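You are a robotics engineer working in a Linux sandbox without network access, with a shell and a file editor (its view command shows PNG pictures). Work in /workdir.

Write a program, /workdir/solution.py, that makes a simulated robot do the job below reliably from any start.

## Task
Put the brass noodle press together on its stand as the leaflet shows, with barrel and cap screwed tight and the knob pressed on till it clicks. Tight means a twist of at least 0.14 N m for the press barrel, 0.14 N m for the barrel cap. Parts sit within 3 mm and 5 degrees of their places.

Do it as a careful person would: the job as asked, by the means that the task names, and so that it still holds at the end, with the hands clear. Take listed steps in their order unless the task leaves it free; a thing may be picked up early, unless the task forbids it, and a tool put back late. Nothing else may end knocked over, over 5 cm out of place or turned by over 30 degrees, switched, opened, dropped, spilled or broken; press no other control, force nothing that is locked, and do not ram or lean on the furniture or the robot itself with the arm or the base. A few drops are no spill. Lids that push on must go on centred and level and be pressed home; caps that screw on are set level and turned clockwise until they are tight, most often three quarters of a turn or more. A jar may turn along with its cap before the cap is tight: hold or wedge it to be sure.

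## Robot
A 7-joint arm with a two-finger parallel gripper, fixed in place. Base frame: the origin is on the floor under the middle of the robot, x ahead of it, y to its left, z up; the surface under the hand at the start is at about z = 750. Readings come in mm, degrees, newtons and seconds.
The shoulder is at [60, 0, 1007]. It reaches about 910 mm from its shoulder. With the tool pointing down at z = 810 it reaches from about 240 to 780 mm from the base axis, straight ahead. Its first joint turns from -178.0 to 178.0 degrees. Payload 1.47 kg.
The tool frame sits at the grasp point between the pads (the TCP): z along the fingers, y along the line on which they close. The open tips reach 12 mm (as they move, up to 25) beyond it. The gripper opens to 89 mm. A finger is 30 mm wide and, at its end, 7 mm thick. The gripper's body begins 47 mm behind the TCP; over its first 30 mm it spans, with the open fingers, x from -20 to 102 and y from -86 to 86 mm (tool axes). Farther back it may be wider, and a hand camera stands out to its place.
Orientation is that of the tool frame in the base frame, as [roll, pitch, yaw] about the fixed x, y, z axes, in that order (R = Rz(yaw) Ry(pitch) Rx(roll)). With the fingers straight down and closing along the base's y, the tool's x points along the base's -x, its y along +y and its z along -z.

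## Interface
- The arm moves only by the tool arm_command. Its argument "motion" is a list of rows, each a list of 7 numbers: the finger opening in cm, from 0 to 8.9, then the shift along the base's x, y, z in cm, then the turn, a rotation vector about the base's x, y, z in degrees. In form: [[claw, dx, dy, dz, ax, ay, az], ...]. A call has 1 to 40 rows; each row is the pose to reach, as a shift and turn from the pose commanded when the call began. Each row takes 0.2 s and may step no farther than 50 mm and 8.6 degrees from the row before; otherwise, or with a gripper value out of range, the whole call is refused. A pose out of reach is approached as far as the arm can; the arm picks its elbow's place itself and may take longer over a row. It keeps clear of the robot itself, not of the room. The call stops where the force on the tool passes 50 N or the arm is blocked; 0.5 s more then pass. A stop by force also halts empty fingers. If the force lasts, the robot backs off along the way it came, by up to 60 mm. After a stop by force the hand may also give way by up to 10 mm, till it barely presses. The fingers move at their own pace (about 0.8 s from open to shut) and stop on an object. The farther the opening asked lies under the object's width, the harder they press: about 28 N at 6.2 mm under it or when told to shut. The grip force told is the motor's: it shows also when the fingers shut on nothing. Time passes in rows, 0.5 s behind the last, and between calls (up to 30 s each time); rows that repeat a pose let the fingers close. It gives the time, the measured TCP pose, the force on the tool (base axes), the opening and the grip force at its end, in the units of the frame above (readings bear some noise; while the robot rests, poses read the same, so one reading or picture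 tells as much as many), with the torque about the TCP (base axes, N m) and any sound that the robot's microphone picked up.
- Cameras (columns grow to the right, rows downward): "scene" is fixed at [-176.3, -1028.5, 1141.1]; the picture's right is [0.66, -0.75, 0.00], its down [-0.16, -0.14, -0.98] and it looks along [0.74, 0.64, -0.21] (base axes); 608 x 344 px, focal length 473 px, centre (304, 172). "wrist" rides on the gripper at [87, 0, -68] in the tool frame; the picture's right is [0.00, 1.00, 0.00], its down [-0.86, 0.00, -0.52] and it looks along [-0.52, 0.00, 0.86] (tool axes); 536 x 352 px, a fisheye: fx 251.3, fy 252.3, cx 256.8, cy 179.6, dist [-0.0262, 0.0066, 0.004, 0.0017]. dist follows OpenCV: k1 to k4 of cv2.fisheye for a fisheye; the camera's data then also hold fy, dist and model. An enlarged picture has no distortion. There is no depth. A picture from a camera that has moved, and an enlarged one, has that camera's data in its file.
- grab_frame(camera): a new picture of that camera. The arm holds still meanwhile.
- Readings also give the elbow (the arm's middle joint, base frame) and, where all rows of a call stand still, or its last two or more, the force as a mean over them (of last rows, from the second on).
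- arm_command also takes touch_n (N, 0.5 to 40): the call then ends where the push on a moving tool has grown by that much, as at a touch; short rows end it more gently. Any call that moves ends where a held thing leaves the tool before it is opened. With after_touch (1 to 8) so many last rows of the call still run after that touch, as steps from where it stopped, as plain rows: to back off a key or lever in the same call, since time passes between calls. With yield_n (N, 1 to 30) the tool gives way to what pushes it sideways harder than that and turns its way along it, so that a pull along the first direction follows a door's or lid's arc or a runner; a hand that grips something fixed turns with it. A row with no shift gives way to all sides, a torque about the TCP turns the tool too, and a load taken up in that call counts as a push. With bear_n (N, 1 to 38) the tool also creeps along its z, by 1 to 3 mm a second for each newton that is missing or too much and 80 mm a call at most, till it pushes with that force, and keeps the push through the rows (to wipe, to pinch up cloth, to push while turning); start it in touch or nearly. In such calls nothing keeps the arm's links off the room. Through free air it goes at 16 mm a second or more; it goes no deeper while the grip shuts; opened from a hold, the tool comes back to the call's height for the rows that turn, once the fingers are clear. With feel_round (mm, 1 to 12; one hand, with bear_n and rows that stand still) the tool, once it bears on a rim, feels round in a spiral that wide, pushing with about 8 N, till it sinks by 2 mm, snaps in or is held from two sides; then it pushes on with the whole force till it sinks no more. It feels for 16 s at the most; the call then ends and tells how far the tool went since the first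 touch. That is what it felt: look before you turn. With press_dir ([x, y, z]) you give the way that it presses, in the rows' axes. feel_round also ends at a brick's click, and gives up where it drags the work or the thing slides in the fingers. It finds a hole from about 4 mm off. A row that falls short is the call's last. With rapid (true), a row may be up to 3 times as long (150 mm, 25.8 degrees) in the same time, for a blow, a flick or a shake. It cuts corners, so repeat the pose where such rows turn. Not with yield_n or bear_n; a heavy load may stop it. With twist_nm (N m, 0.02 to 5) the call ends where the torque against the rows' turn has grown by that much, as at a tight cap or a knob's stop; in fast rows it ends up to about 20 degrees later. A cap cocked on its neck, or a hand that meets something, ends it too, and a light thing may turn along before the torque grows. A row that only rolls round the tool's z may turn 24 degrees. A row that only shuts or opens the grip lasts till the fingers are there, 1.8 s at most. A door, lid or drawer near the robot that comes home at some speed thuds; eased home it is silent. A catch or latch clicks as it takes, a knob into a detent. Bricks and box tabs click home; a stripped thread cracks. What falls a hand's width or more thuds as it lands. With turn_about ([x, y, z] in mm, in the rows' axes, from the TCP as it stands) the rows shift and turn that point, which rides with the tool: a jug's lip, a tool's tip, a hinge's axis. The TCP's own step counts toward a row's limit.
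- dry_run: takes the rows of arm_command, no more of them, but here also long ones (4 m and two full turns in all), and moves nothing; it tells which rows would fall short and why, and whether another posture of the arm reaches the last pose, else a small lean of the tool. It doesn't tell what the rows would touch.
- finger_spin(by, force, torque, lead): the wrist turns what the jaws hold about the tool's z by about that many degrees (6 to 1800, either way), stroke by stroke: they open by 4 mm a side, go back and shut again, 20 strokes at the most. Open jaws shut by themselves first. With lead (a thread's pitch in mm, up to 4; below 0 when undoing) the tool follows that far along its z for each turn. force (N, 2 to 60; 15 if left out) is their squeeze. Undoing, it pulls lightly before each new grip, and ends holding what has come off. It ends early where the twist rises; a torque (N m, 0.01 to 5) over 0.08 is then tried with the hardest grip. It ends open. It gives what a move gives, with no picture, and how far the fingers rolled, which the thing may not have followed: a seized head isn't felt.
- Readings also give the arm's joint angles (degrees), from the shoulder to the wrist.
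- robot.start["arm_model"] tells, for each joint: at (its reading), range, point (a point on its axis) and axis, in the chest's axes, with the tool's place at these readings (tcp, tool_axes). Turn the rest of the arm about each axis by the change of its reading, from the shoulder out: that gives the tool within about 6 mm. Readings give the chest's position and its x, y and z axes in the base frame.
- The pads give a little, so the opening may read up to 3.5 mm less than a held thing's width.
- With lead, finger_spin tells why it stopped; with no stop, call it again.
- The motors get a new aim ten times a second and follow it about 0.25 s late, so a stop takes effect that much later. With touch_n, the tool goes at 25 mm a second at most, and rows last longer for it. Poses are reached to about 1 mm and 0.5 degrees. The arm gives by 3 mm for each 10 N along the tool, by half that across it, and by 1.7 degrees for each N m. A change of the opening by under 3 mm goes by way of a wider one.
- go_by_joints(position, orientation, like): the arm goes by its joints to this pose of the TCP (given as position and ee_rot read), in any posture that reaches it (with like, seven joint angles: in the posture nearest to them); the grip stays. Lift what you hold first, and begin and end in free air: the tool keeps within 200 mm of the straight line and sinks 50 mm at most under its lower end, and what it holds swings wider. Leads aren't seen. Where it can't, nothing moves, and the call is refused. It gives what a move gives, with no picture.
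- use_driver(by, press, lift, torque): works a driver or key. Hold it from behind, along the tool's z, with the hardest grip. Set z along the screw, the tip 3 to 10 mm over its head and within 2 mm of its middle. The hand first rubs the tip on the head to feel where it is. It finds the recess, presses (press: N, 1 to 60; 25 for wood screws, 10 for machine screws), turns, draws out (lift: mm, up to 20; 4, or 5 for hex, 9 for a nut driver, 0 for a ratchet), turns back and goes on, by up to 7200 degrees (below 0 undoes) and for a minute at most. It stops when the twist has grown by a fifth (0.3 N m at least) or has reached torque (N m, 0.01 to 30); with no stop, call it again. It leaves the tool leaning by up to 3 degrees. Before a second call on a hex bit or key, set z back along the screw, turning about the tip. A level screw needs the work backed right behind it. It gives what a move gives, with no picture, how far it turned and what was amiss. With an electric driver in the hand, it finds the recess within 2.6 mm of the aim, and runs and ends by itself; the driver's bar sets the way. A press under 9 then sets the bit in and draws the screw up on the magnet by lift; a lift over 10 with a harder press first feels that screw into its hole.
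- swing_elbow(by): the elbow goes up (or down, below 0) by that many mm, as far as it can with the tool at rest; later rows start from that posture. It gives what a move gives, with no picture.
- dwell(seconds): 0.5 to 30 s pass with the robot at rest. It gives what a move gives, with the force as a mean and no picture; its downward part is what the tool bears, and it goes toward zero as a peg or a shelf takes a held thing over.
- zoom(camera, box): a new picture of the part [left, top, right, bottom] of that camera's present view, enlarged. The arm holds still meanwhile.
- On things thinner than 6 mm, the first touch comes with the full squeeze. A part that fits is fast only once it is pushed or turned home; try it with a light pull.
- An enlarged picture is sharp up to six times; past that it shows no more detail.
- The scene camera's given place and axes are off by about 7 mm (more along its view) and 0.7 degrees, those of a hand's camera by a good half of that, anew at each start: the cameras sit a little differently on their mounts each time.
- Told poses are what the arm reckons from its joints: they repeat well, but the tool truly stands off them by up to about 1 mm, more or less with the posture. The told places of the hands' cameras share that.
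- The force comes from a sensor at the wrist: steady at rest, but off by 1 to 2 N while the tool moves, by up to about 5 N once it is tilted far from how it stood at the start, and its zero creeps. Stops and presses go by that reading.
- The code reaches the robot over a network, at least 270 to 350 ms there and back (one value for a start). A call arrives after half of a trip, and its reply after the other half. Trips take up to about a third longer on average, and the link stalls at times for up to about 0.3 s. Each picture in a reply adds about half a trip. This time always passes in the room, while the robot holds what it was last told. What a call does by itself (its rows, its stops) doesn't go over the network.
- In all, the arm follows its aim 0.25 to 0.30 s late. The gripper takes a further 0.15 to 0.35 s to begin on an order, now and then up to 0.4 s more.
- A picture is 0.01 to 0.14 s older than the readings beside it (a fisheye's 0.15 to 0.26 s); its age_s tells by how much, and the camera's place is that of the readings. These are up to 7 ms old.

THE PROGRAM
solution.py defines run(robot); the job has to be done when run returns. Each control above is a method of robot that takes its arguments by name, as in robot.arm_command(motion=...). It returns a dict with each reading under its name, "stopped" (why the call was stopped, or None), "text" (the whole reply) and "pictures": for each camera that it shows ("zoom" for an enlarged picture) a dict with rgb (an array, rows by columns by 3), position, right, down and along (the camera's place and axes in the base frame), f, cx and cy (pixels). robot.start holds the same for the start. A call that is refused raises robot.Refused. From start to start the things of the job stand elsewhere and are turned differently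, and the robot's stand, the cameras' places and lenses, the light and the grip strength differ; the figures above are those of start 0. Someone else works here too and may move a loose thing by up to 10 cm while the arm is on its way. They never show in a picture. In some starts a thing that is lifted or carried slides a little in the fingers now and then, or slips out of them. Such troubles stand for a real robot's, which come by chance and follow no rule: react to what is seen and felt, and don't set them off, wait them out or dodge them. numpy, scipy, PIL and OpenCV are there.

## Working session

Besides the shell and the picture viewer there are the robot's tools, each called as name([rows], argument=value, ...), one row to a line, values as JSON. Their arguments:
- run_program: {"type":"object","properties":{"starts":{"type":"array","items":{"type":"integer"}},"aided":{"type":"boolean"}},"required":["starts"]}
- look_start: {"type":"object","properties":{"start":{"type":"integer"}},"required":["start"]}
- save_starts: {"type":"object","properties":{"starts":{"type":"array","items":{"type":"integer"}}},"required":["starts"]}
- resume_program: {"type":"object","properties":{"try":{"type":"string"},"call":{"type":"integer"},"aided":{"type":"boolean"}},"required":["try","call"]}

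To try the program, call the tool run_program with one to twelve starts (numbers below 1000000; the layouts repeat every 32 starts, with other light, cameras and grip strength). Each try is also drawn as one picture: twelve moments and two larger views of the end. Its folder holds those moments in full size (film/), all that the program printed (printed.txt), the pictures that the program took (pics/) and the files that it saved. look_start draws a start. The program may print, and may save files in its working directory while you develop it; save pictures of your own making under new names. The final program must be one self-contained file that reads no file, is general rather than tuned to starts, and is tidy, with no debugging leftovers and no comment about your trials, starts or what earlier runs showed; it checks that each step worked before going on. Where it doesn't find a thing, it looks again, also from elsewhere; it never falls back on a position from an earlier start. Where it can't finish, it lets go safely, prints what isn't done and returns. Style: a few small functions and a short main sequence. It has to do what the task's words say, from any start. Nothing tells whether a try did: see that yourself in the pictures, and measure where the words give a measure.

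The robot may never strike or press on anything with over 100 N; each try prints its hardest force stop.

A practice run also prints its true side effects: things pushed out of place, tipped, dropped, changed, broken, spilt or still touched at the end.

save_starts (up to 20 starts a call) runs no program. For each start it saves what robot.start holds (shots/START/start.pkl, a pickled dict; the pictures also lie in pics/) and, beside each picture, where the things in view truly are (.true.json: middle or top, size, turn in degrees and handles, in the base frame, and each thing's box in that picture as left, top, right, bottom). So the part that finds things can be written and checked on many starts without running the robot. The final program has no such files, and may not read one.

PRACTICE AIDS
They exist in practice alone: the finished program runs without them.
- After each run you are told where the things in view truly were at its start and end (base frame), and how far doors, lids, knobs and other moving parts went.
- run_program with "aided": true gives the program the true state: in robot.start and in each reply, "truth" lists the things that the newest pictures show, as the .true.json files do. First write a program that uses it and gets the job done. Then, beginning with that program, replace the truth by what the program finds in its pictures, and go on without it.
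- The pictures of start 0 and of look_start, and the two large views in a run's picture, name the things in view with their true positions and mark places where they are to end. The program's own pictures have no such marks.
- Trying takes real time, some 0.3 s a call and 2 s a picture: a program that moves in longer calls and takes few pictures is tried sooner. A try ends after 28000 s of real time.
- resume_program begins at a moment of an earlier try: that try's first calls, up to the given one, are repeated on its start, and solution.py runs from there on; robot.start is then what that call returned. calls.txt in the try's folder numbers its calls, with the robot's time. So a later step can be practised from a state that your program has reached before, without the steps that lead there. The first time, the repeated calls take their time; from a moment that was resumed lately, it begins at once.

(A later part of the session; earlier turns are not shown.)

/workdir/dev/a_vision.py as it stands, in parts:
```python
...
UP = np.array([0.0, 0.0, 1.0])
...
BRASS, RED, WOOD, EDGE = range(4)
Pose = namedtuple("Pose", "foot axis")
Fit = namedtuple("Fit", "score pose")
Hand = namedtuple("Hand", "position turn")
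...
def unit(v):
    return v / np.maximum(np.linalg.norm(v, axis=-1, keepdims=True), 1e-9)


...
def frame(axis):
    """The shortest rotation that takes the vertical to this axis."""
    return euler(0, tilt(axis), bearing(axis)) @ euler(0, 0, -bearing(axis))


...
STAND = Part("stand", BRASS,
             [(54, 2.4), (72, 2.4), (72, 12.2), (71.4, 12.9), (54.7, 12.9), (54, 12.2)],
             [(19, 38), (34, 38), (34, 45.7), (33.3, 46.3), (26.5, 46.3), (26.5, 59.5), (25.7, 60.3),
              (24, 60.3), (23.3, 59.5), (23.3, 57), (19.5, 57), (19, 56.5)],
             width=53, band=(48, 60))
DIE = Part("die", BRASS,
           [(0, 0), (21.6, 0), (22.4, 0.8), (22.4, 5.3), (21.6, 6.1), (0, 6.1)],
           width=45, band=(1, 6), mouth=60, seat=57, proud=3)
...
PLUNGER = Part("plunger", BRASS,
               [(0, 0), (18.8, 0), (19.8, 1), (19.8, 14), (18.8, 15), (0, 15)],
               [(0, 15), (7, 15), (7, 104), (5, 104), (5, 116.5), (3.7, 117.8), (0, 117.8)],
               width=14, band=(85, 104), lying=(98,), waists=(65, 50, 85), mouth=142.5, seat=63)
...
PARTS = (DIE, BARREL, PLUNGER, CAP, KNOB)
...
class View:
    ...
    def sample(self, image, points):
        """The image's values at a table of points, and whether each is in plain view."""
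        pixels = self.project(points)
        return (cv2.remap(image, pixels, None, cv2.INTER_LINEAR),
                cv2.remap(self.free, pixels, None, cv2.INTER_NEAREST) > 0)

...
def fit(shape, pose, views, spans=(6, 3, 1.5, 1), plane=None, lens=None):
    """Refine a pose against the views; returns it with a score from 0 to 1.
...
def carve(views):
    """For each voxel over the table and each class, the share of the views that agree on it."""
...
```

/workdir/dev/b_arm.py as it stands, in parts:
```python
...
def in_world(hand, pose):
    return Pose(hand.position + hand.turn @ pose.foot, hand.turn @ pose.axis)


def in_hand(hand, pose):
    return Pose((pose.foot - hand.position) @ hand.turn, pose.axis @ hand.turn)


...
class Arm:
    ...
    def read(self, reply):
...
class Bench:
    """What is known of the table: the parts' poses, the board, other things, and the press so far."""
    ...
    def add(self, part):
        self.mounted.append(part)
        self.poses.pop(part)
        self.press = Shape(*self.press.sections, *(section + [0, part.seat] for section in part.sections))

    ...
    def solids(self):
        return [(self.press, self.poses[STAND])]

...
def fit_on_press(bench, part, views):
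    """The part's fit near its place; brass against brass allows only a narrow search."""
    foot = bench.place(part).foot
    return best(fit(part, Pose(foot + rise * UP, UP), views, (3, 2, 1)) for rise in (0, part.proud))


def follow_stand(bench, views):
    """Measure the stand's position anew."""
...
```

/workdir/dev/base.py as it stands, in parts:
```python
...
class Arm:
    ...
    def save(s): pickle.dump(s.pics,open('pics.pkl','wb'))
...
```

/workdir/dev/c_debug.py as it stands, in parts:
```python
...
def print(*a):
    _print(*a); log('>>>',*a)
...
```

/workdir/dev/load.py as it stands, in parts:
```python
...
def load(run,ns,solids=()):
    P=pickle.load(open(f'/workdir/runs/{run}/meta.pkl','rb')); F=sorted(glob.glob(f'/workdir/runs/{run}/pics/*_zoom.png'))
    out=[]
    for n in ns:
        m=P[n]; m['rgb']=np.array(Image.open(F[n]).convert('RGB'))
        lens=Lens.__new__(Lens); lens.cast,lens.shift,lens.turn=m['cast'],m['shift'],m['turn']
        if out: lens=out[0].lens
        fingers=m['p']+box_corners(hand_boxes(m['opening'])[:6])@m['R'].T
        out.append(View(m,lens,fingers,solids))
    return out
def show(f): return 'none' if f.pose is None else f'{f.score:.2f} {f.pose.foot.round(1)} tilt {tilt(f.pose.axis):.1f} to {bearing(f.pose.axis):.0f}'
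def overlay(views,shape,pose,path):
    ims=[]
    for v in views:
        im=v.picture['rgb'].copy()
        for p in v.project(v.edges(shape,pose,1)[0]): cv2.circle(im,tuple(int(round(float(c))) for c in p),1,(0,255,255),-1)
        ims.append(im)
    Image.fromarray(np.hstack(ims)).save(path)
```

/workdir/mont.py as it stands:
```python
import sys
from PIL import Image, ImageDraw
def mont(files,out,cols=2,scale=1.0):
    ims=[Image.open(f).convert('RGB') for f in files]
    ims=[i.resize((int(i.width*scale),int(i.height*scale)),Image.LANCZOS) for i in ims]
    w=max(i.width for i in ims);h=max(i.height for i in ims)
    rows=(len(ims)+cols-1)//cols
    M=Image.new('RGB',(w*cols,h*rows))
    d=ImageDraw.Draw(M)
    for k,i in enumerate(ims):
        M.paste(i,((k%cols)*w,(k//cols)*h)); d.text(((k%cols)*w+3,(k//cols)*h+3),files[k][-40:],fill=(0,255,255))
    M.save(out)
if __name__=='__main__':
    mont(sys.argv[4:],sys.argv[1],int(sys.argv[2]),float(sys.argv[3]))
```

```bash
cd /workdir && for s in 2 3 10 12; do echo == $s; grep -B2 "left the" runs/010_start$s/trace.txt | cut -c1-200; done; awk '$1>797 && $1<860' runs/010_start2/trace.txt | cut -c1-420
```

```text
== 2
242.5 [602.9, -39.4, 790.6] [-179.9, -0.1, -120.3] F [-0.2, 0.0, 0.4] M [0.01, -0.03, 0.0] o 60.5 0.2 J [26, 33, -34, 110, 25, 45, 100] []
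245.2 [602.8, -39.3, 790.8] [-179.9, -0.1, -120.3] F [-0.2, 0.3, 0.5] M [-0.03, -0.04, 0.0] o 44.5 28.0 J [27, 33, -34, 110, 25, 45, 100] []
247.3 [602.9, -39.8, 917.0] [180.0, 0.4, -120.3] F [0.0, 0.2, 0.2] M [-0.02, 0.01, 0.0] o 0.0 22.1 J [30, 21, -39, 104, 15, 60, 106] ['stopped in row 7: the held thing left the tool; the commanded pos
--
395.8 [588.4, 32.4, 836.9] [179.8, -0.1, -75.0] F [-0.1, 0.1, 0.1] M [-0.01, -0.01, 0.01] o 64.0 0.1 J [20, 21, -17, 113, 8, 47, 73] []
398.1 [588.6, 32.4, 837.2] [179.9, -0.1, -75.0] F [-0.3, 0.0, 1.2] M [-0.03, 0.18, -0.04] o 48.0 28.2 J [20, 21, -17, 113, 8, 47, 73] []
402.2 [613.0, -144.5, 969.9] [179.9, 0.2, -12.3] F [-0.4, -1.4, -0.2] M [0.14, -0.01, 0.01] o 0.0 23.1 J [0, 20, -17, 91, 6, 70, -6] ['heard: thud', 'stopped in row 16: the held thing left the tool; t
== 3
437.4 [562.1, 83.0, 868.5] [179.7, 0.1, 90.1] F [-0.3, -0.2, 0.3] M [0.02, -0.06, 0.0] o 29.9 0.0 J [-11, 15, 21, 117, -7, 50, -76] []
439.0 [562.2, 83.1, 868.5] [179.8, 0.1, 90.1] F [0.0, 0.3, 0.5] M [-0.04, -0.03, -0.01] o 14.0 28.2 J [-11, 15, 21, 116, -7, 50, -76] []
441.3 [562.3, 82.8, 1009.6] [179.3, 0.1, 90.1] F [-0.6, 0.5, 0.8] M [-0.1, -0.09, 0.0] o 0.0 22.2 J [-11, 6, 22, 103, -3, 70, -79] ['stopped in row 8: the held thing left the tool; the commanded pose 
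== 10
125.0 [493.8, -44.7, 790.4] [-179.9, 0.3, -119.7] F [0.3, 0.4, 0.0] M [-0.08, 0.05, 0.02] o 60.8 0.1 J [25, 13, -31, 136, 13, 33, 104] []
127.4 [494.1, -44.7, 790.8] [-179.8, 0.3, -119.7] F [0.2, 0.8, 0.0] M [-0.14, 0.03, 0.01] o 44.8 28.2 J [25, 13, -31, 136, 13, 33, 104] []
129.7 [494.7, -43.9, 893.1] [-180.0, 0.7, -119.5] F [0.0, 0.2, -0.5] M [-0.06, 0.01, 0.01] o 0.0 21.3 J [27, -1, -33, 131, 0, 50, 113] ['stopped in row 7: the held thing left the tool; the commanded p
--
880.6 [532.5, 143.9, 794.1] [-180.0, 0.0, 14.9] F [0.1, 0.6, -0.6] M [-0.09, 0.01, 0.01] o 56.8 0.0 J [1, 20, 17, 123, -9, 38, 9] []
882.8 [532.5, 143.9, 794.2] [-180.0, 0.0, 14.9] F [0.1, 0.6, -0.7] M [-0.08, 0.02, 0.0] o 41.6 27.8 J [1, 20, 17, 123, -9, 38, 9] []
886.5 [535.9, 46.1, 981.9] [179.8, -0.1, 17.1] F [0.8, -2.3, -1.0] M [0.21, 0.1, 0.01] o 0.0 21.6 J [-7, 1, 12, 113, 0, 66, -11] ['heard: thud', 'stopped in row 15: the held thing left the tool; the c
== 12
123.3 [502.1, -39.5, 790.8] [-179.8, -0.4, 105.2] F [0.4, -0.3, 0.2] M [0.04, 0.05, 0.01] o 60.8 0.0 J [22, 14, -27, 134, 12, 34, -119] []
125.6 [502.1, -39.4, 790.7] [-179.9, -0.4, 105.0] F [-0.1, -0.3, 0.5] M [0.03, -0.01, 0.01] o 44.3 27.1 J [22, 14, -27, 134, 12, 34, -119] []
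130.4 [567.2, -294.8, 916.2] [-179.8, -0.2, 33.5] F [0.0, -0.2, 0.1] M [0.02, -0.01, 0.01] o 0.0 19.4 J [3, 31, -42, 92, 22, 66, -78] ['heard: thud', 'stopped in row 18: the held thing left the tool; 
797.1 [631.7, -272.6, 1016.7] [-179.8, -0.3, 37.9] F [0.0, 0.8, -2.8] M [-0.11, 0.0, 0.0] o 13.7 27.8 J [120, -58, -96, 57, -60, 102, -40] []
800.0 [667.1, -245.3, 1010.9] [179.8, 0.1, 38.4] F [0.0, 0.4, -3.0] M [-0.03, 0.01, 0.0] o 13.7 28.3 J [130, -60, -100, 47, -62, 103, -40] []
805.0 [666.5, -246.8, 932.7] [-179.8, -0.2, 37.8] F [0.2, 0.2, -2.8] M [-0.02, 0.05, 0.0] o 13.7 27.7 J [122, -65, -100, 62, -63, 94, -35] []
806.5 [666.8, -246.5, 928.0] [-179.8, -0.2, 37.8] F [0.1, 0.4, -1.6] M [0.0, 0.04, 0.0] o 13.7 27.9 J [122, -65, -100, 62, -63, 93, -35] ["stopped in row 3: the force on the tool changed by as much as was asked; the commanded pose now lies on the row's line, as far along as the tool got"]
823.9 [665.9, -249.3, 928.4] [-179.7, -0.6, 37.0] F [0.8, 2.0, 2.2] M [0.08, -0.04, 0.03] o 13.7 28.1 J [122, -65, -100, 63, -63, 92, -34] []
825.2 [665.0, -249.6, 928.5] [-179.7, -0.5, 38.2] F [-0.2, 1.4, -0.6] M [0.05, 0.09, -0.01] o 13.7 27.8 J [122, -65, -100, 63, -63, 93, -36] ["stopped in row 2: the force on the tool changed by as much as was asked; the commanded pose now lies on the row's line, as far along as the tool got"]
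842.7 [666.4, -248.8, 927.8] [-179.8, -0.2, 38.2] F [0.9, 1.6, 2.4] M [0.07, -0.03, 0.0] o 13.7 27.1 J [122, -65, -101, 62, -63, 93, -36] []
844.0 [665.9, -248.9, 927.8] [-180.0, -0.3, 38.5] F [-0.4, 1.6, -0.8] M [0.1, 0.04, 0.0] o 13.7 28.1 J [122, -65, -101, 63, -63, 92, -36] ["stopped in row 2: the force on the tool changed by as much as was asked; the commanded pose now lies on the row's line, as far along as the tool got"]
```

```bash
cd /workdir && cat > pic.py <<'EOF'
# python3 pic.py out cols size crop run:n,n,n ...
import sys,glob
from PIL import Image, ImageDraw
out,cols,size,crop=sys.argv[1],int(sys.argv[2]),int(sys.argv[3]),float(sys.argv[4]); ims=[]
for a in sys.argv[5:]:
    run,ns=a.split(':'); F=sorted(glob.glob(f'/workdir/runs/{run}/pics/*_zoom.png'),key=lambda f:int(f.split('/')[-1].split('_')[0]))
    for n in ns.split(','):
        im=Image.open(F[int(n)]).convert('RGB'); w=im.width; c=int(w*(1-crop)/2)
        im=im.crop((c,c,w-c,w-c)).resize((size,size),Image.LANCZOS); ImageDraw.Draw(im).text((3,3),f'{run} #{n}',fill=(0,255,0)); ims.append(im)
M=Image.new('RGB',(cols*size,-(-len(ims)//cols)*size))
for i,im in enumerate(ims): M.paste(im,(i%cols*size,i//cols*size))
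M.save(out,quality=90)
EOF
python3 pic.py /tmp/m.jpg 6 300 0.5 010_start11:20,21,22,26,27,28 010_start4:20,21,22 010_start3:29,30,31; python3 pic.py /tmp/n.jpg 6 300 1 010_start12:35,36,37,38,43,46 010_start10:97,98,99,100 010_start4:40 010_start2:90
```

```text
(no output)
```

View /tmp/m.jpg

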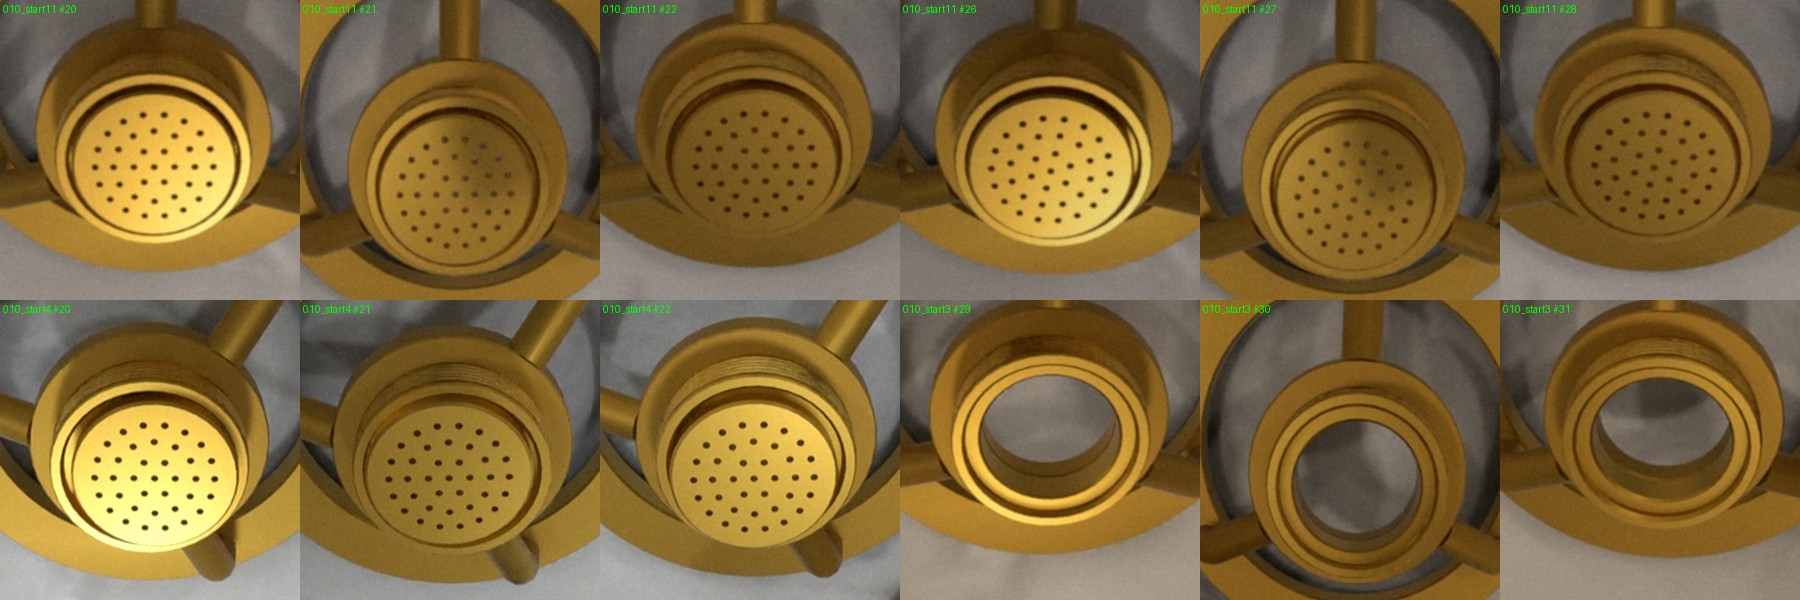

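View /tmp/n.jpg

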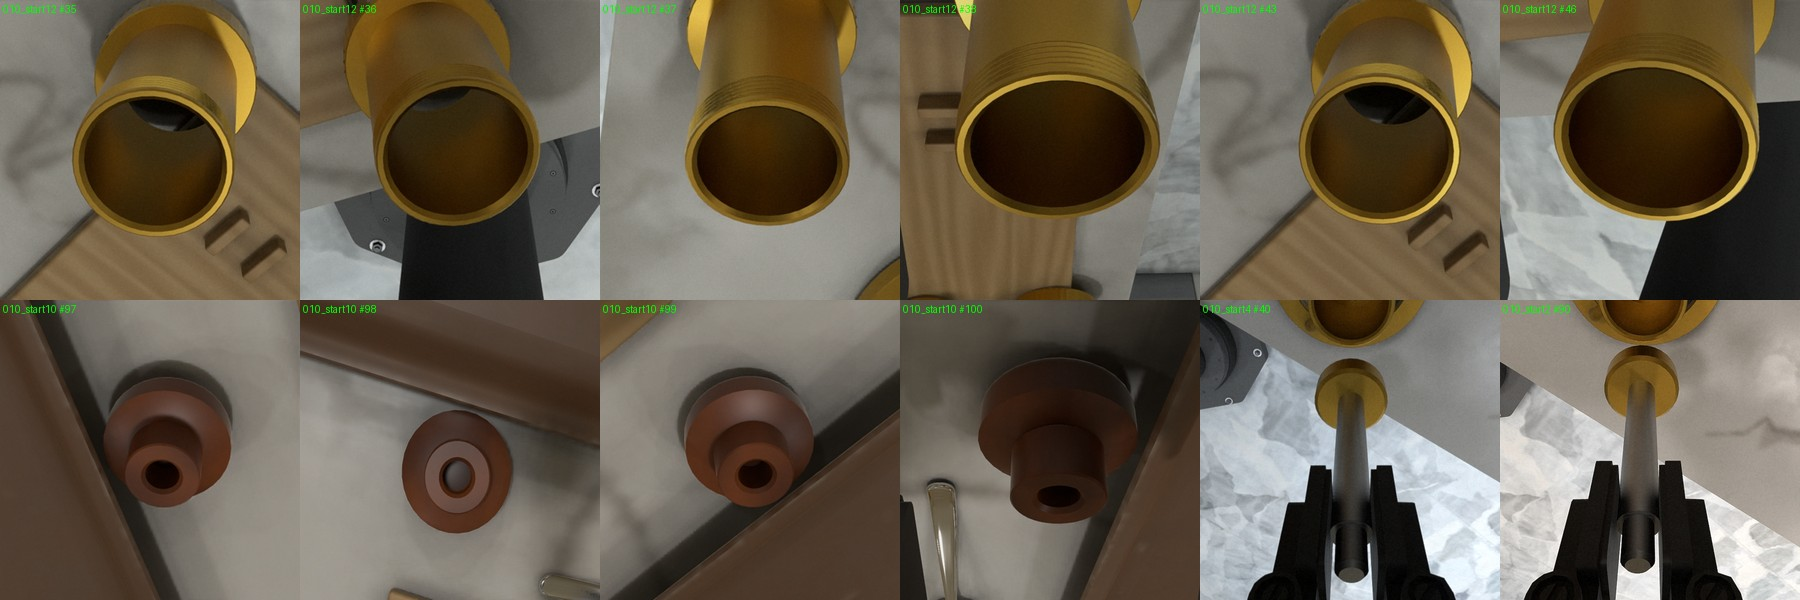

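```bash
cd /workdir && python3 pic.py /tmp/m.jpg 4 450 1 010_start12:21,23,24,26,27,29,30,32
```

```text
(no output)
```

View /tmp/m.jpg

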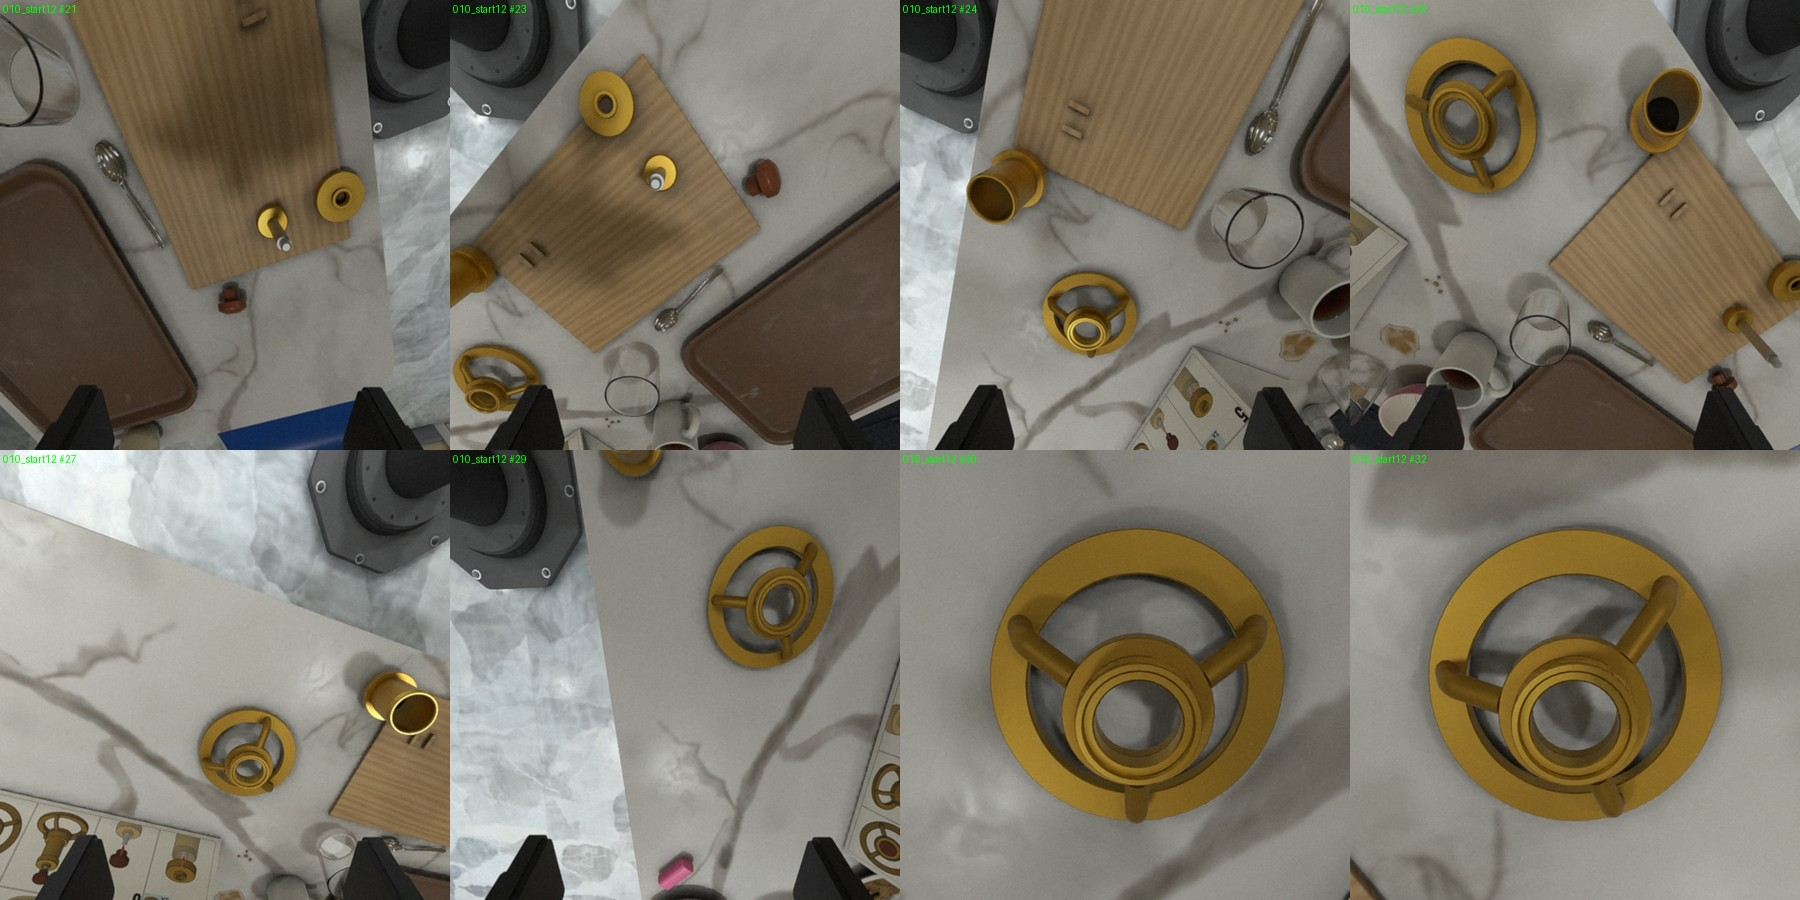

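```bash
cd /workdir && ls runs/010_start12/film; python3 - <<'EOF'
from PIL import Image
import glob
F=sorted(glob.glob('/workdir/runs/010_start12/film/*'))
print([Image.open(f).size for f in F][:3])
ims=[Image.open(F[i]).convert('RGB') for i in (2,7)]
w,h=ims[0].size
M=Image.new('RGB',(w*2,h*4))
for i,im in enumerate(ims): M.paste(im.resize((w*2,h*2),Image.LANCZOS),(0,i*h*2))
M.save('/tmp/m.jpg',quality=90)
EOF
```

```text
00_0s.png
01_20s.png
02_44s.png
03_62s.png
04_98s.png
05_130s.png
06_160s.png
07_208s.png
08_248s.png
09_294s.png
10_369s.png
11_413s.png
[(640, 400), (640, 400), (640, 400)]
```

View /tmp/m.jpg

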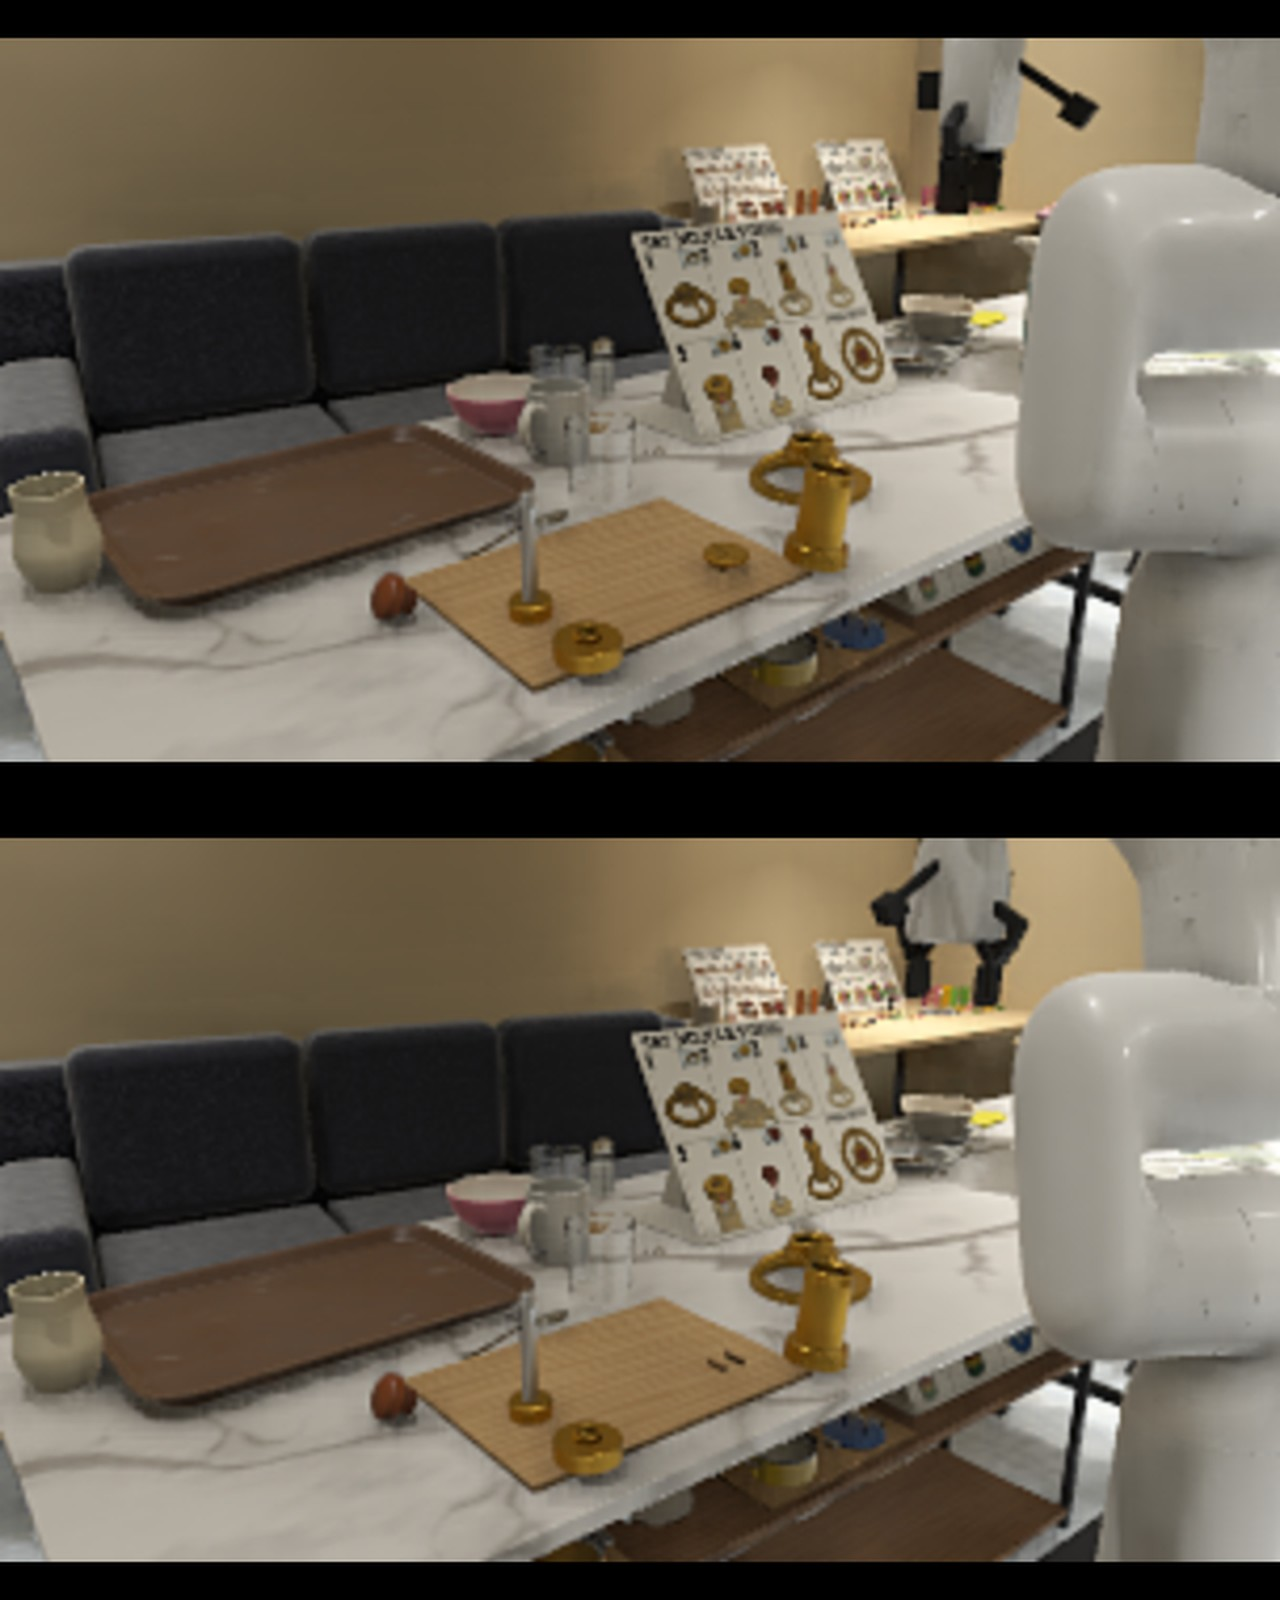

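```bash
cd /workdir && sed -i "s|F=sorted(glob.glob(f'/workdir/runs/{run}/pics/\*_zoom.png'))|F=sorted(glob.glob(f'/workdir/runs/{run}/pics/*_zoom.png'),key=lambda f:int(f.split('/')[-1].split('_')[0]))|" dev/load.py
cat > /tmp/a.py <<'EOF'
exec(open('/workdir/dev/load.py').read())
from scipy.optimize import least_squares
def holes(view,pose):
    x,y=np.mgrid[-22:22:0.25,-22:22:0.25]
    face=pose.foot+np.dstack([x,y,0*x+DIE.height])@frame(pose.axis).T
    shade=view.sample(view.log,face)[0][...,0]
    dip=cv2.GaussianBlur(shade,(0,0),2)
    ring=np.uint8(abs(np.hypot(*np.mgrid[-8:9,-8:9])-7.5)<0.6)
    spots,count=ndimage.label(cv2.erode(dip,ring)-dip>0.06)
    return np.array([face[spots==k+1].mean(0) for k in range(count)]).reshape(-1,3)
if __name__=='__main__':
  for run in sorted(glob.glob('/workdir/runs/010_*'))+['/workdir/runs/009_start0']:
    run=run.split('/')[-1]; P=pickle.load(open(f'/workdir/runs/{run}/meta.pkl','rb'))
    out=[]
    first=None
    for n,m in enumerate(P):
        if m.get('part')=='die':
            v=load(run,[n])[0]; pose=Pose(*m['pose']); H=holes(v,pose); out.append(f"{m['tag'][:3]}{n}:{len(H)}")
            first=first or pose
    print(run,*out)
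    V=load(run,[14]+list(range(9)))[1:]
    print('   survey',[len(holes(v,first)) for v in V])
  P=pickle.load(open(f'/workdir/runs/010_start13/meta.pkl','rb'))
  for n in (14,15,16):
    v=load('010_start13',[n])[0]; H=holes(v,Pose(P[n]['pose'][0]*[1,1,0]+766*UP,UP)); c=H[np.linalg.norm(H-H.mean(0),axis=1).argmin()]; print(np.sort(np.linalg.norm(H-c,axis=1)).round(1))
EOF
python3 /tmp/a.py
```

```text
010_start1 loc14:37 loc15:38 loc16:38 las17:39 hol19:40 loc20:44 loc21:43 loc22:40
   survey [38, 38, 0, 37, 37, 37, 38, 38, 38]
010_start10 loc14:40 loc15:38 loc16:38 las17:40 loc18:39 loc19:39 loc20:38 las21:39 hol23:40 loc24:43 loc25:41 loc26:43
   survey [38, 38, 36, 37, 37, 38, 37, 36, 0]
010_start11 loc14:38 loc15:38 loc16:37 las17:39 hol19:41 loc20:43 loc21:42 loc22:38 las23:41 hol25:39 loc26:42 loc27:40 loc28:41
   survey [0, 1, 0, 0, 0, 22, 0, 0, 37]
010_start12 loc14:38 loc15:39 loc16:38 las17:38 loc18:0 loc19:0 loc20:0 loc35:3 loc36:0 loc37:2 las38:1 loc39:3 loc40:0 loc41:1 las42:1 loc43:3 loc44:2 loc45:1 las46:4 loc47:1 loc48:1 loc49:3 las50:0 loc51:4 loc52:2 loc53:1 las54:0
   survey [37, 30, 21, 37, 37, 38, 1, 0, 0]
010_start13 loc14:38 loc15:38 loc16:37 las17:39 hol19:40 loc20:47 loc21:42 loc22:45
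   survey [0, 37, 38, 37, 37, 37, 37, 38, 1]
010_start2 loc29:39 loc30:39 loc31:38 las32:40 loc33:38 loc34:39 loc35:39 las36:40 hol38:40 loc39:43 loc40:43 loc41:43
   survey [37, 37, 37, 37, 38, 37, 0, 0, 6]
010_start3 loc29:5 loc30:4 loc31:4
   survey [0, 0, 0, 0, 0, 1, 0, 1, 0]
010_start4 loc14:38 loc15:37 loc16:38 las17:38 hol19:42 loc20:43 loc21:39 loc22:41
   survey [19, 38, 0, 36, 37, 37, 0, 30, 1]
009_start0 loc14:40 loc15:37 loc16:38 las17:39 hol19:40 loc20:43 loc21:43 loc22:44
   survey [0, 3, 0, 37, 37, 37, 38, 37, 37]
[ 0.   5.5  5.5  5.5  5.5  5.5  5.6 11.  11.  11.  11.  11.  11.  11.  11.  11.  11.  11.  11.  16.  16.  16.  16.  16.  16.  16.  16.  16.  16.  16.  16.
 16.  16.  16.  16.  16.1 16.1 23.6]
[ 0.   5.5  5.5  5.5  5.5  5.5  5.5 11.  11.  11.  11.  11.  11.  11.  11.  11.  11.  11.1 11.1 16.  16.  16.  16.  16.  16.  16.  16.  16.  16.  16.  16.
 16.  16.  16.1 16.1 16.1 16.1 22.8]
[ 0.   5.5  5.5  5.5  5.5  5.5  5.5 10.9 11.  11.  11.  11.  11.  11.  11.  11.  11.  11.  11.  15.9 15.9 15.9 16.  16.  16.  16.  16.  16.  16.  16.  16.
 16.  16.  16.  16.  16.  16.  24.9]
```

```bash
cd /workdir && cat > /tmp/b.py <<'EOF'
__name__='x'
exec(open('/tmp/a.py').read())
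def pose_by_holes(V,pose):
    H=[holes(v,pose) for v in V]
    eyes=np.vstack([np.tile(v.eye,(len(h),1)) for v,h in zip(V,H)]); rays=np.vstack(H)-eyes
    def res(p):
        axis=unit(pose.axis+np.r_[p[3:],0]/20); top=pose.foot+p[:3]+6.1*axis
        r=np.linalg.norm(eyes+rays*(((top-eyes)@axis)/(rays@axis))[:,None]-top,axis=1)
        d=r[:,None]-[0,5.5,11,16]; return d[np.arange(len(r)),abs(d).argmin(1)]
    p=least_squares(res,np.zeros(5),loss='cauchy',f_scale=0.5).x
    p=least_squares(res,p,loss='cauchy',f_scale=0.15).x
    return Fit((abs(res(p))<0.25).mean(),Pose(pose.foot+p[:3],unit(pose.axis+np.r_[p[3:],0]/20)))
for run in sorted(glob.glob('/workdir/runs/010_*'))+['/workdir/runs/009_start0']:
    run=run.split('/')[-1]; P=pickle.load(open(f'/workdir/runs/{run}/meta.pkl','rb'))
    ns=[n for n,m in enumerate(P) if m.get('part')=='die' and m['tag']=='locate']
    if run[-2:] in('t3','12'): continue
    for i in range(0,len(ns),3):
        pose=Pose(*P[ns[i]]['pose']); print(run,ns[i],show(Fit(0,pose)),'->',show(pose_by_holes(load(run,ns[i:i+3]),pose)))
EOF
python3 /tmp/b.py
cat > /tmp/c.py <<'EOF'
exec(open('/workdir/dev/load.py').read())
ims=[]
for run in ['010_start1','010_start2','010_start3','010_start4','010_start11','010_start12']:
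    V=load(run,[14]+list(range(14)))[1:]
    vol=carve(V); np.save(f'/tmp/vol_{run}.npy',np.float16(vol))
    m=vol[EDGE]>0.9; z=np.arange(32)*4-8
    h=(m*z).max(2)
    im=cv2.applyColorMap(np.uint8(np.clip(h*2,0,255)),cv2.COLORMAP_JET)[...,::-1].copy(); im[h<=16]=255; im[(h<=16)&(vol[WOOD,:,:,4]>0.7)]=(220,200,160)
    ims.append(cv2.resize(np.pad(im,((1,1),(1,1),(0,0))),None,fx=2,fy=2,interpolation=cv2.INTER_NEAREST))
Image.fromarray(np.vstack([np.hstack(ims[:3]),np.hstack(ims[3:])])).save('/tmp/o.png')
EOF
python3 /tmp/c.py
```

```text
010_start1 14 0.00 [ 488.  -138.2  766.1] tilt 0.7 to -120 -> 0.79 [ 488.1 -138.2  766. ] tilt 0.3 to -167
010_start1 20 0.00 [ 573.6 -390.8  807.2] tilt 1.9 to 71 -> 0.87 [ 573.7 -390.7  806.8] tilt 0.4 to -178
010_start10 14 0.00 [494.  -45.3 765.9] tilt 1.1 to -133 -> 0.96 [494.1 -45.3 765.7] tilt 0.3 to -169
010_start10 18 0.00 [493.8 -46.3 766.1] tilt 0.8 to -112 -> 0.96 [493.8 -46.2 765.9] tilt 0.2 to -131
010_start10 24 0.00 [ 584.2 -292.5  806.8] tilt 0.9 to 48 -> 0.87 [ 584.3 -292.4  806.9] tilt 0.2 to -114
010_start11 14 0.00 [ 503.3 -189.5  766.1] tilt 1.1 to 45 -> 0.77 [ 503.3 -189.6  765.7] tilt 0.3 to 110
010_start11 20 0.00 [ 515.8 -436.5  808.7] tilt 2.7 to -125 -> 0.78 [ 515.9 -436.5  806.7] tilt 0.8 to 109
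010_start11 26 0.00 [ 515.1 -437.1  807.6] tilt 2.1 to -94 -> 0.80 [ 515.1 -436.7  806.5] tilt 0.8 to 119
010_start13 14 0.00 [498.6 -91.2 766.2] tilt 0.7 to -79 -> 0.98 [498.6 -91.2 766.1] tilt 0.2 to -45
010_start13 20 0.00 [ 519.6 -312.6  806.7] tilt 1.1 to 154 -> 0.68 [ 519.6 -312.4  806.5] tilt 0.2 to -149
010_start2 29 0.00 [602.7 -39.7 766.3] tilt 0.5 to -62 -> 0.96 [602.7 -39.6 766.2] tilt 0.2 to -87
010_start2 33 0.00 [603.3 -39.1 766.4] tilt 0.6 to -113 -> 0.95 [603.4 -39.1 766.3] tilt 0.4 to -97
010_start2 39 0.00 [ 666.6 -245.7  807.1] tilt 1.4 to 74 -> 0.68 [ 666.7 -245.7  806.7] tilt 0.3 to -92
010_start4 14 0.00 [553.5 -90.2 766.4] tilt 0.6 to -127 -> 0.98 [553.5 -90.1 766.2] tilt 0.3 to -148
010_start4 20 0.00 [ 560.1 -244.5  808.3] tilt 2.5 to -157 -> 0.80 [ 560.7 -244.5  807.4] tilt 2.2 to 180
009_start0 14 0.00 [ 487.1 -195.5  766.5] tilt 0.9 to -95 -> 0.78 [ 487.  -195.4  766.2] tilt 0.3 to -169
009_start0 20 0.00 [ 574.7 -382.3  807.1] tilt 1.4 to -175 -> 0.85 [ 574.9 -382.3  806.3] tilt 0.6 to 154
```

View /tmp/o.png

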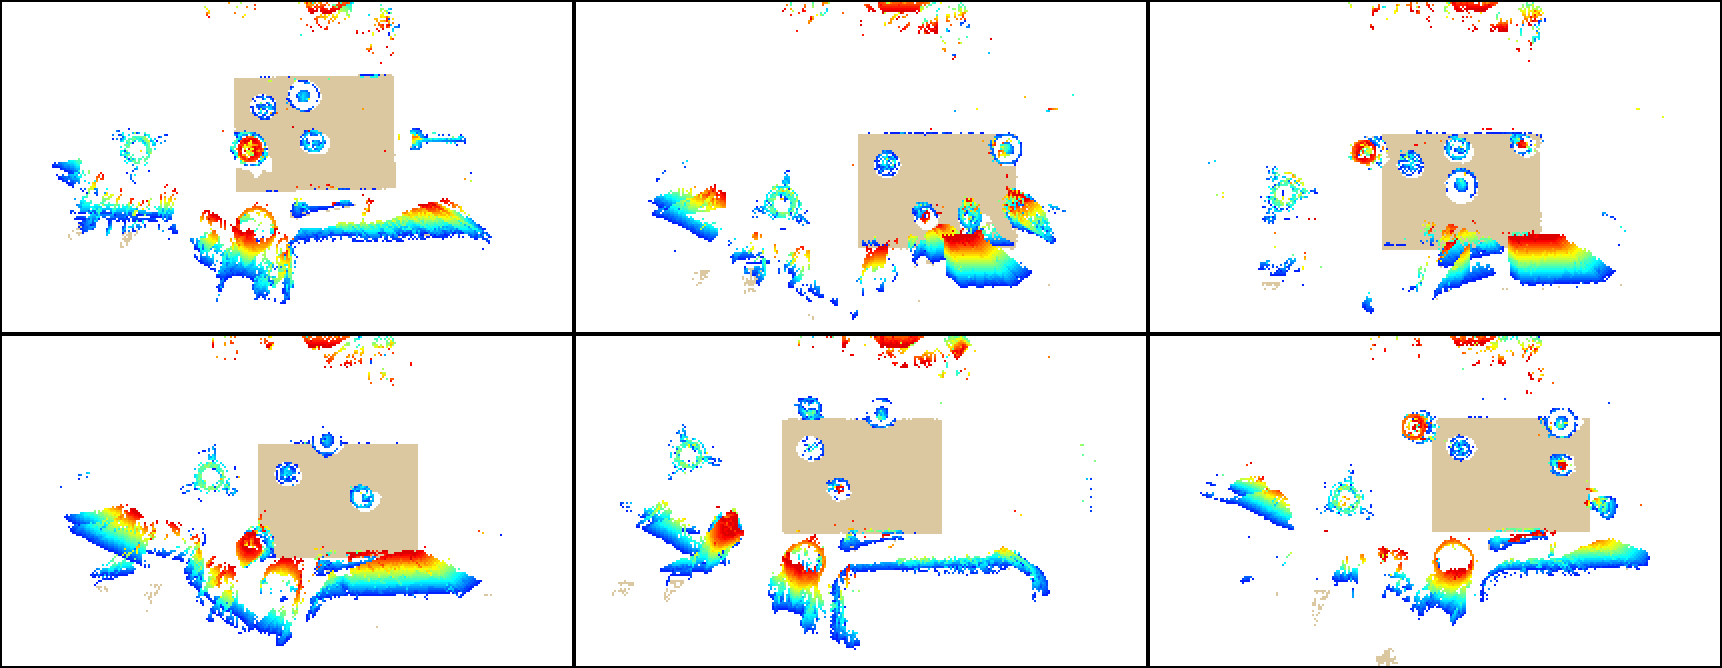

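```bash
cd /workdir && awk '$1>547 && $1<576' runs/010_start2/trace.txt | cut -c1-200; awk '$1>418 && $1<440' runs/010_start10/trace.txt | cut -c1-200; cat > /tmp/a2.py <<'EOF'
exec(open('/workdir/dev/load.py').read())
for run in ['010_start1','010_start4','010_start11','010_start13']:
    P=pickle.load(open(f'/workdir/runs/{run}/meta.pkl','rb'))
    st=[Pose(*m['pose']) for m in P if m.get('tag')=='press'][0]
    b=Bench(); b.poses[STAND]=st; out=[]
    for part,nxt in zip(PARTS,PARTS[1:]):
        ns=[n for n,m in enumerate(P) if m.get('part')==part.name and m['tag']=='locate'][-3:]
        b.poses[part]=None; b.add(part); V=load(run,ns); follow_stand(b,V)
        for v in V: v.solids=b.solids()
        out.append(f'{nxt.name} {fit_on_press(b,nxt,V).score:.2f}')
    print(run,'absent scores',*out)
P=pickle.load(open(f'/workdir/runs/010_start2/meta.pkl','rb'))
for n in (88,90):
    V=load('010_start2',[n]); h=Hand(P[n]['p'],P[n]['R'])
    for z in (108,110,112,114,116,118):
        for x in (0,3):
            f=fit(PLUNGER,in_world(h,Pose(np.array([x,0,z]),-UP)),V,(2,1,1),h.turn[:,1]); print(n,x,z,show(Fit(f.score,in_hand(h,f.pose))))
    overlay(V,PLUNGER,Pose(*P[n]['pose']),f'/tmp/o{n}.png')
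EOF
python3 /tmp/a2.py; python3 mont.py /tmp/m.png 2 1 /tmp/o88.png /tmp/o90.png
```

```text
548.4 [578.3, -187.8, 832.9] [-179.9, 35.1, -100.2] F [-0.2, 0.4, -0.1] M [-0.01, -0.02, -0.04] o 63.6 0.1 J [112, -44, -135, 97, 4, 62, 69] []
552.0 [584.0, -158.0, 790.5] [-179.9, 35.1, -100.2] F [-0.2, 0.4, -0.3] M [0.0, -0.01, -0.03] o 63.6 0.1 J [114, -47, -135, 101, 3, 54, 70] []
554.4 [584.2, -158.0, 790.7] [-179.9, 35.1, -100.5] F [-0.1, 0.3, -0.3] M [0.02, 0.0, -0.02] o 47.2 28.0 J [114, -47, -135, 101, 3, 54, 70] []
559.9 [590.5, -111.7, 956.5] [179.9, -0.1, -28.8] F [-0.6, 0.3, -6.2] M [-0.08, -0.19, 0.01] o 47.2 27.5 J [119, -24, -122, 100, -22, 68, 32] []
564.8 [601.5, -19.5, 957.4] [179.8, -15.2, 114.2] F [0.3, 0.3, -5.5] M [0.02, 0.06, 0.01] o 47.2 27.5 J [118, -50, -99, 90, -35, 84, -94] []
567.8 [601.4, -19.3, 848.2] [179.6, -66.5, 114.7] F [0.1, 0.6, -5.7] M [-0.03, 0.0, 0.01] o 47.2 27.8 J [128, -86, -105, 59, -15, 103, -108] []
569.9 [601.0, -19.8, 831.6] [179.7, -66.5, 114.6] F [0.3, 0.1, -4.5] M [0.03, 0.03, 0.03] o 47.2 28.0 J [128, -87, -106, 58, -16, 102, -109] ["stopped in row 6: the force on the tool changed by as muc
571.8 [601.0, -19.8, 831.6] [179.7, -66.5, 114.5] F [0.7, 0.3, -0.1] M [0.04, 0.06, 0.07] o 64.0 0.0 J [128, -87, -106, 58, -16, 102, -109] []
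573.6 [608.6, -62.5, 852.6] [179.7, -66.5, 114.5] F [0.5, -0.2, 0.0] M [0.05, 0.05, 0.03] o 64.0 0.1 J [134, -87, -106, 41, -16, 114, -111] []
575.3 [608.5, -61.5, 852.1] [179.9, -66.5, 114.2] F [0.4, 0.4, -0.6] M [0.09, 0.07, 0.04] o 88.9 0.0 J [134, -87, -106, 42, -16, 113, -111] []
418.3 [563.0, -181.2, 785.7] [-179.5, -4.8, 88.0] F [0.7, 0.7, -0.8] M [-0.08, 0.07, 0.02] o 29.6 0.0 J [-22, 28, 1, 111, 6, 43, -113] []
420.0 [563.0, -181.6, 785.6] [-179.5, -4.8, 88.0] F [0.8, 0.1, -0.8] M [-0.02, 0.07, 0.04] o 13.6 27.8 J [-22, 28, 1, 111, 6, 43, -113] []
425.8 [564.3, -67.6, 946.1] [179.6, -0.3, -7.8] F [0.7, 0.5, -3.6] M [-0.09, 0.13, 0.02] o 13.6 28.3 J [-6, 8, -1, 110, 0, 61, 0] []
430.6 [565.6, 55.5, 837.4] [-180.0, -12.8, -110.5] F [0.5, 0.4, -3.0] M [-0.02, 0.05, 0.0] o 13.6 28.0 J [12, 21, -2, 111, -12, 55, 129] []
431.7 [566.4, 55.0, 813.6] [180.0, -12.7, -110.5] F [0.9, 0.4, -3.3] M [-0.02, 0.09, -0.01] o 13.6 28.0 J [12, 24, -2, 112, -13, 52, 129] []
434.0 [566.1, 55.3, 793.3] [179.9, -12.8, -110.5] F [0.3, 0.0, -2.6] M [-0.05, 0.06, -0.01] o 13.6 28.1 J [13, 26, -3, 112, -13, 49, 130] ["stopped in row 7: the force on the tool changed by as much a
435.7 [566.2, 55.5, 793.3] [179.9, -12.8, -110.5] F [0.3, 0.1, -0.7] M [-0.05, 0.05, 0.0] o 30.0 0.0 J [13, 26, -3, 112, -13, 49, 130] []
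437.1 [567.3, 61.4, 817.8] [179.9, -12.8, -110.5] F [0.6, 0.2, -0.5] M [-0.06, 0.08, -0.01] o 30.0 0.1 J [13, 24, -2, 111, -12, 53, 130] []
439.2 [567.5, 61.2, 817.6] [179.9, -12.8, -110.5] F [0.4, 0.5, -0.8] M [-0.11, 0.04, 0.01] o 88.8 0.0 J [13, 24, -3, 111, -12, 53, 130] []
010_start1 absent scores barrel 0.20 plunger 0.34 cap 0.15 knob 0.00
010_start4 absent scores barrel 0.15 plunger 0.31 cap 0.15 knob 0.00
010_start11 absent scores barrel 0.16 plunger 0.32 cap 0.13 knob 0.00
010_start13 absent scores barrel 0.14 plunger 0.19 cap 0.11 knob 0.00
88 0 108 0.53 [ -0.7  -0.  110.9] tilt 179.9 to -0
88 3 108 0.45 [  1.4  -0.  108.3] tilt 179.0 to 0
88 0 110 0.53 [ -0.7  -0.  110.9] tilt 180.0 to 0
88 3 110 0.45 [  0.5  -0.  109.3] tilt 177.8 to 0
88 0 112 0.50 [ -1.1  -0.  111.4] tilt 178.5 to 0
88 3 112 0.40 [ -0.3  -0.  113.5] tilt 179.1 to 0
88 0 114 0.51 [ -1.4  -0.  111.8] tilt 177.1 to 0
88 3 114 0.35 [  1.8  -0.  115.5] tilt 179.8 to 180
88 0 116 0.49 [ -1.7  -0.  112.3] tilt 176.7 to 0
88 3 116 0.38 [  3.5  -0.  118. ] tilt 178.4 to 180
88 0 118 0.39 [ -1.9  -0.  116.6] tilt 177.9 to 0
88 3 118 0.41 [  2.6  -0.  120.2] tilt 178.6 to 180
90 0 108 0.23 [ -0.9   0.  109.3] tilt 179.2 to -0
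90 3 108 0.31 [  4.3   0.  111.8] tilt 176.8 to -180
90 0 110 0.23 [ -0.7   0.  112.2] tilt 179.2 to -180
90 3 110 0.37 [  3.7   0.  113.2] tilt 179.0 to -180
90 0 112 0.31 [ -0.2   0.  115. ] tilt 179.7 to -180
90 3 112 0.37 [  3.9   0.  113. ] tilt 179.0 to -180
90 0 114 0.37 [  1.6   0.  115.9] tilt 178.0 to -180
90 3 114 0.38 [  4.    0.  112.7] tilt 179.9 to -0
90 0 116 0.33 [  1.2   0.  117.1] tilt 178.0 to -180
90 3 116 0.37 [  2.9   0.  114.6] tilt 178.6 to -0
90 0 118 0.34 [  2.    0.  115.7] tilt 179.2 to -0
90 3 118 0.36 [  2.3   0.  115.6] tilt 177.8 to -0
```

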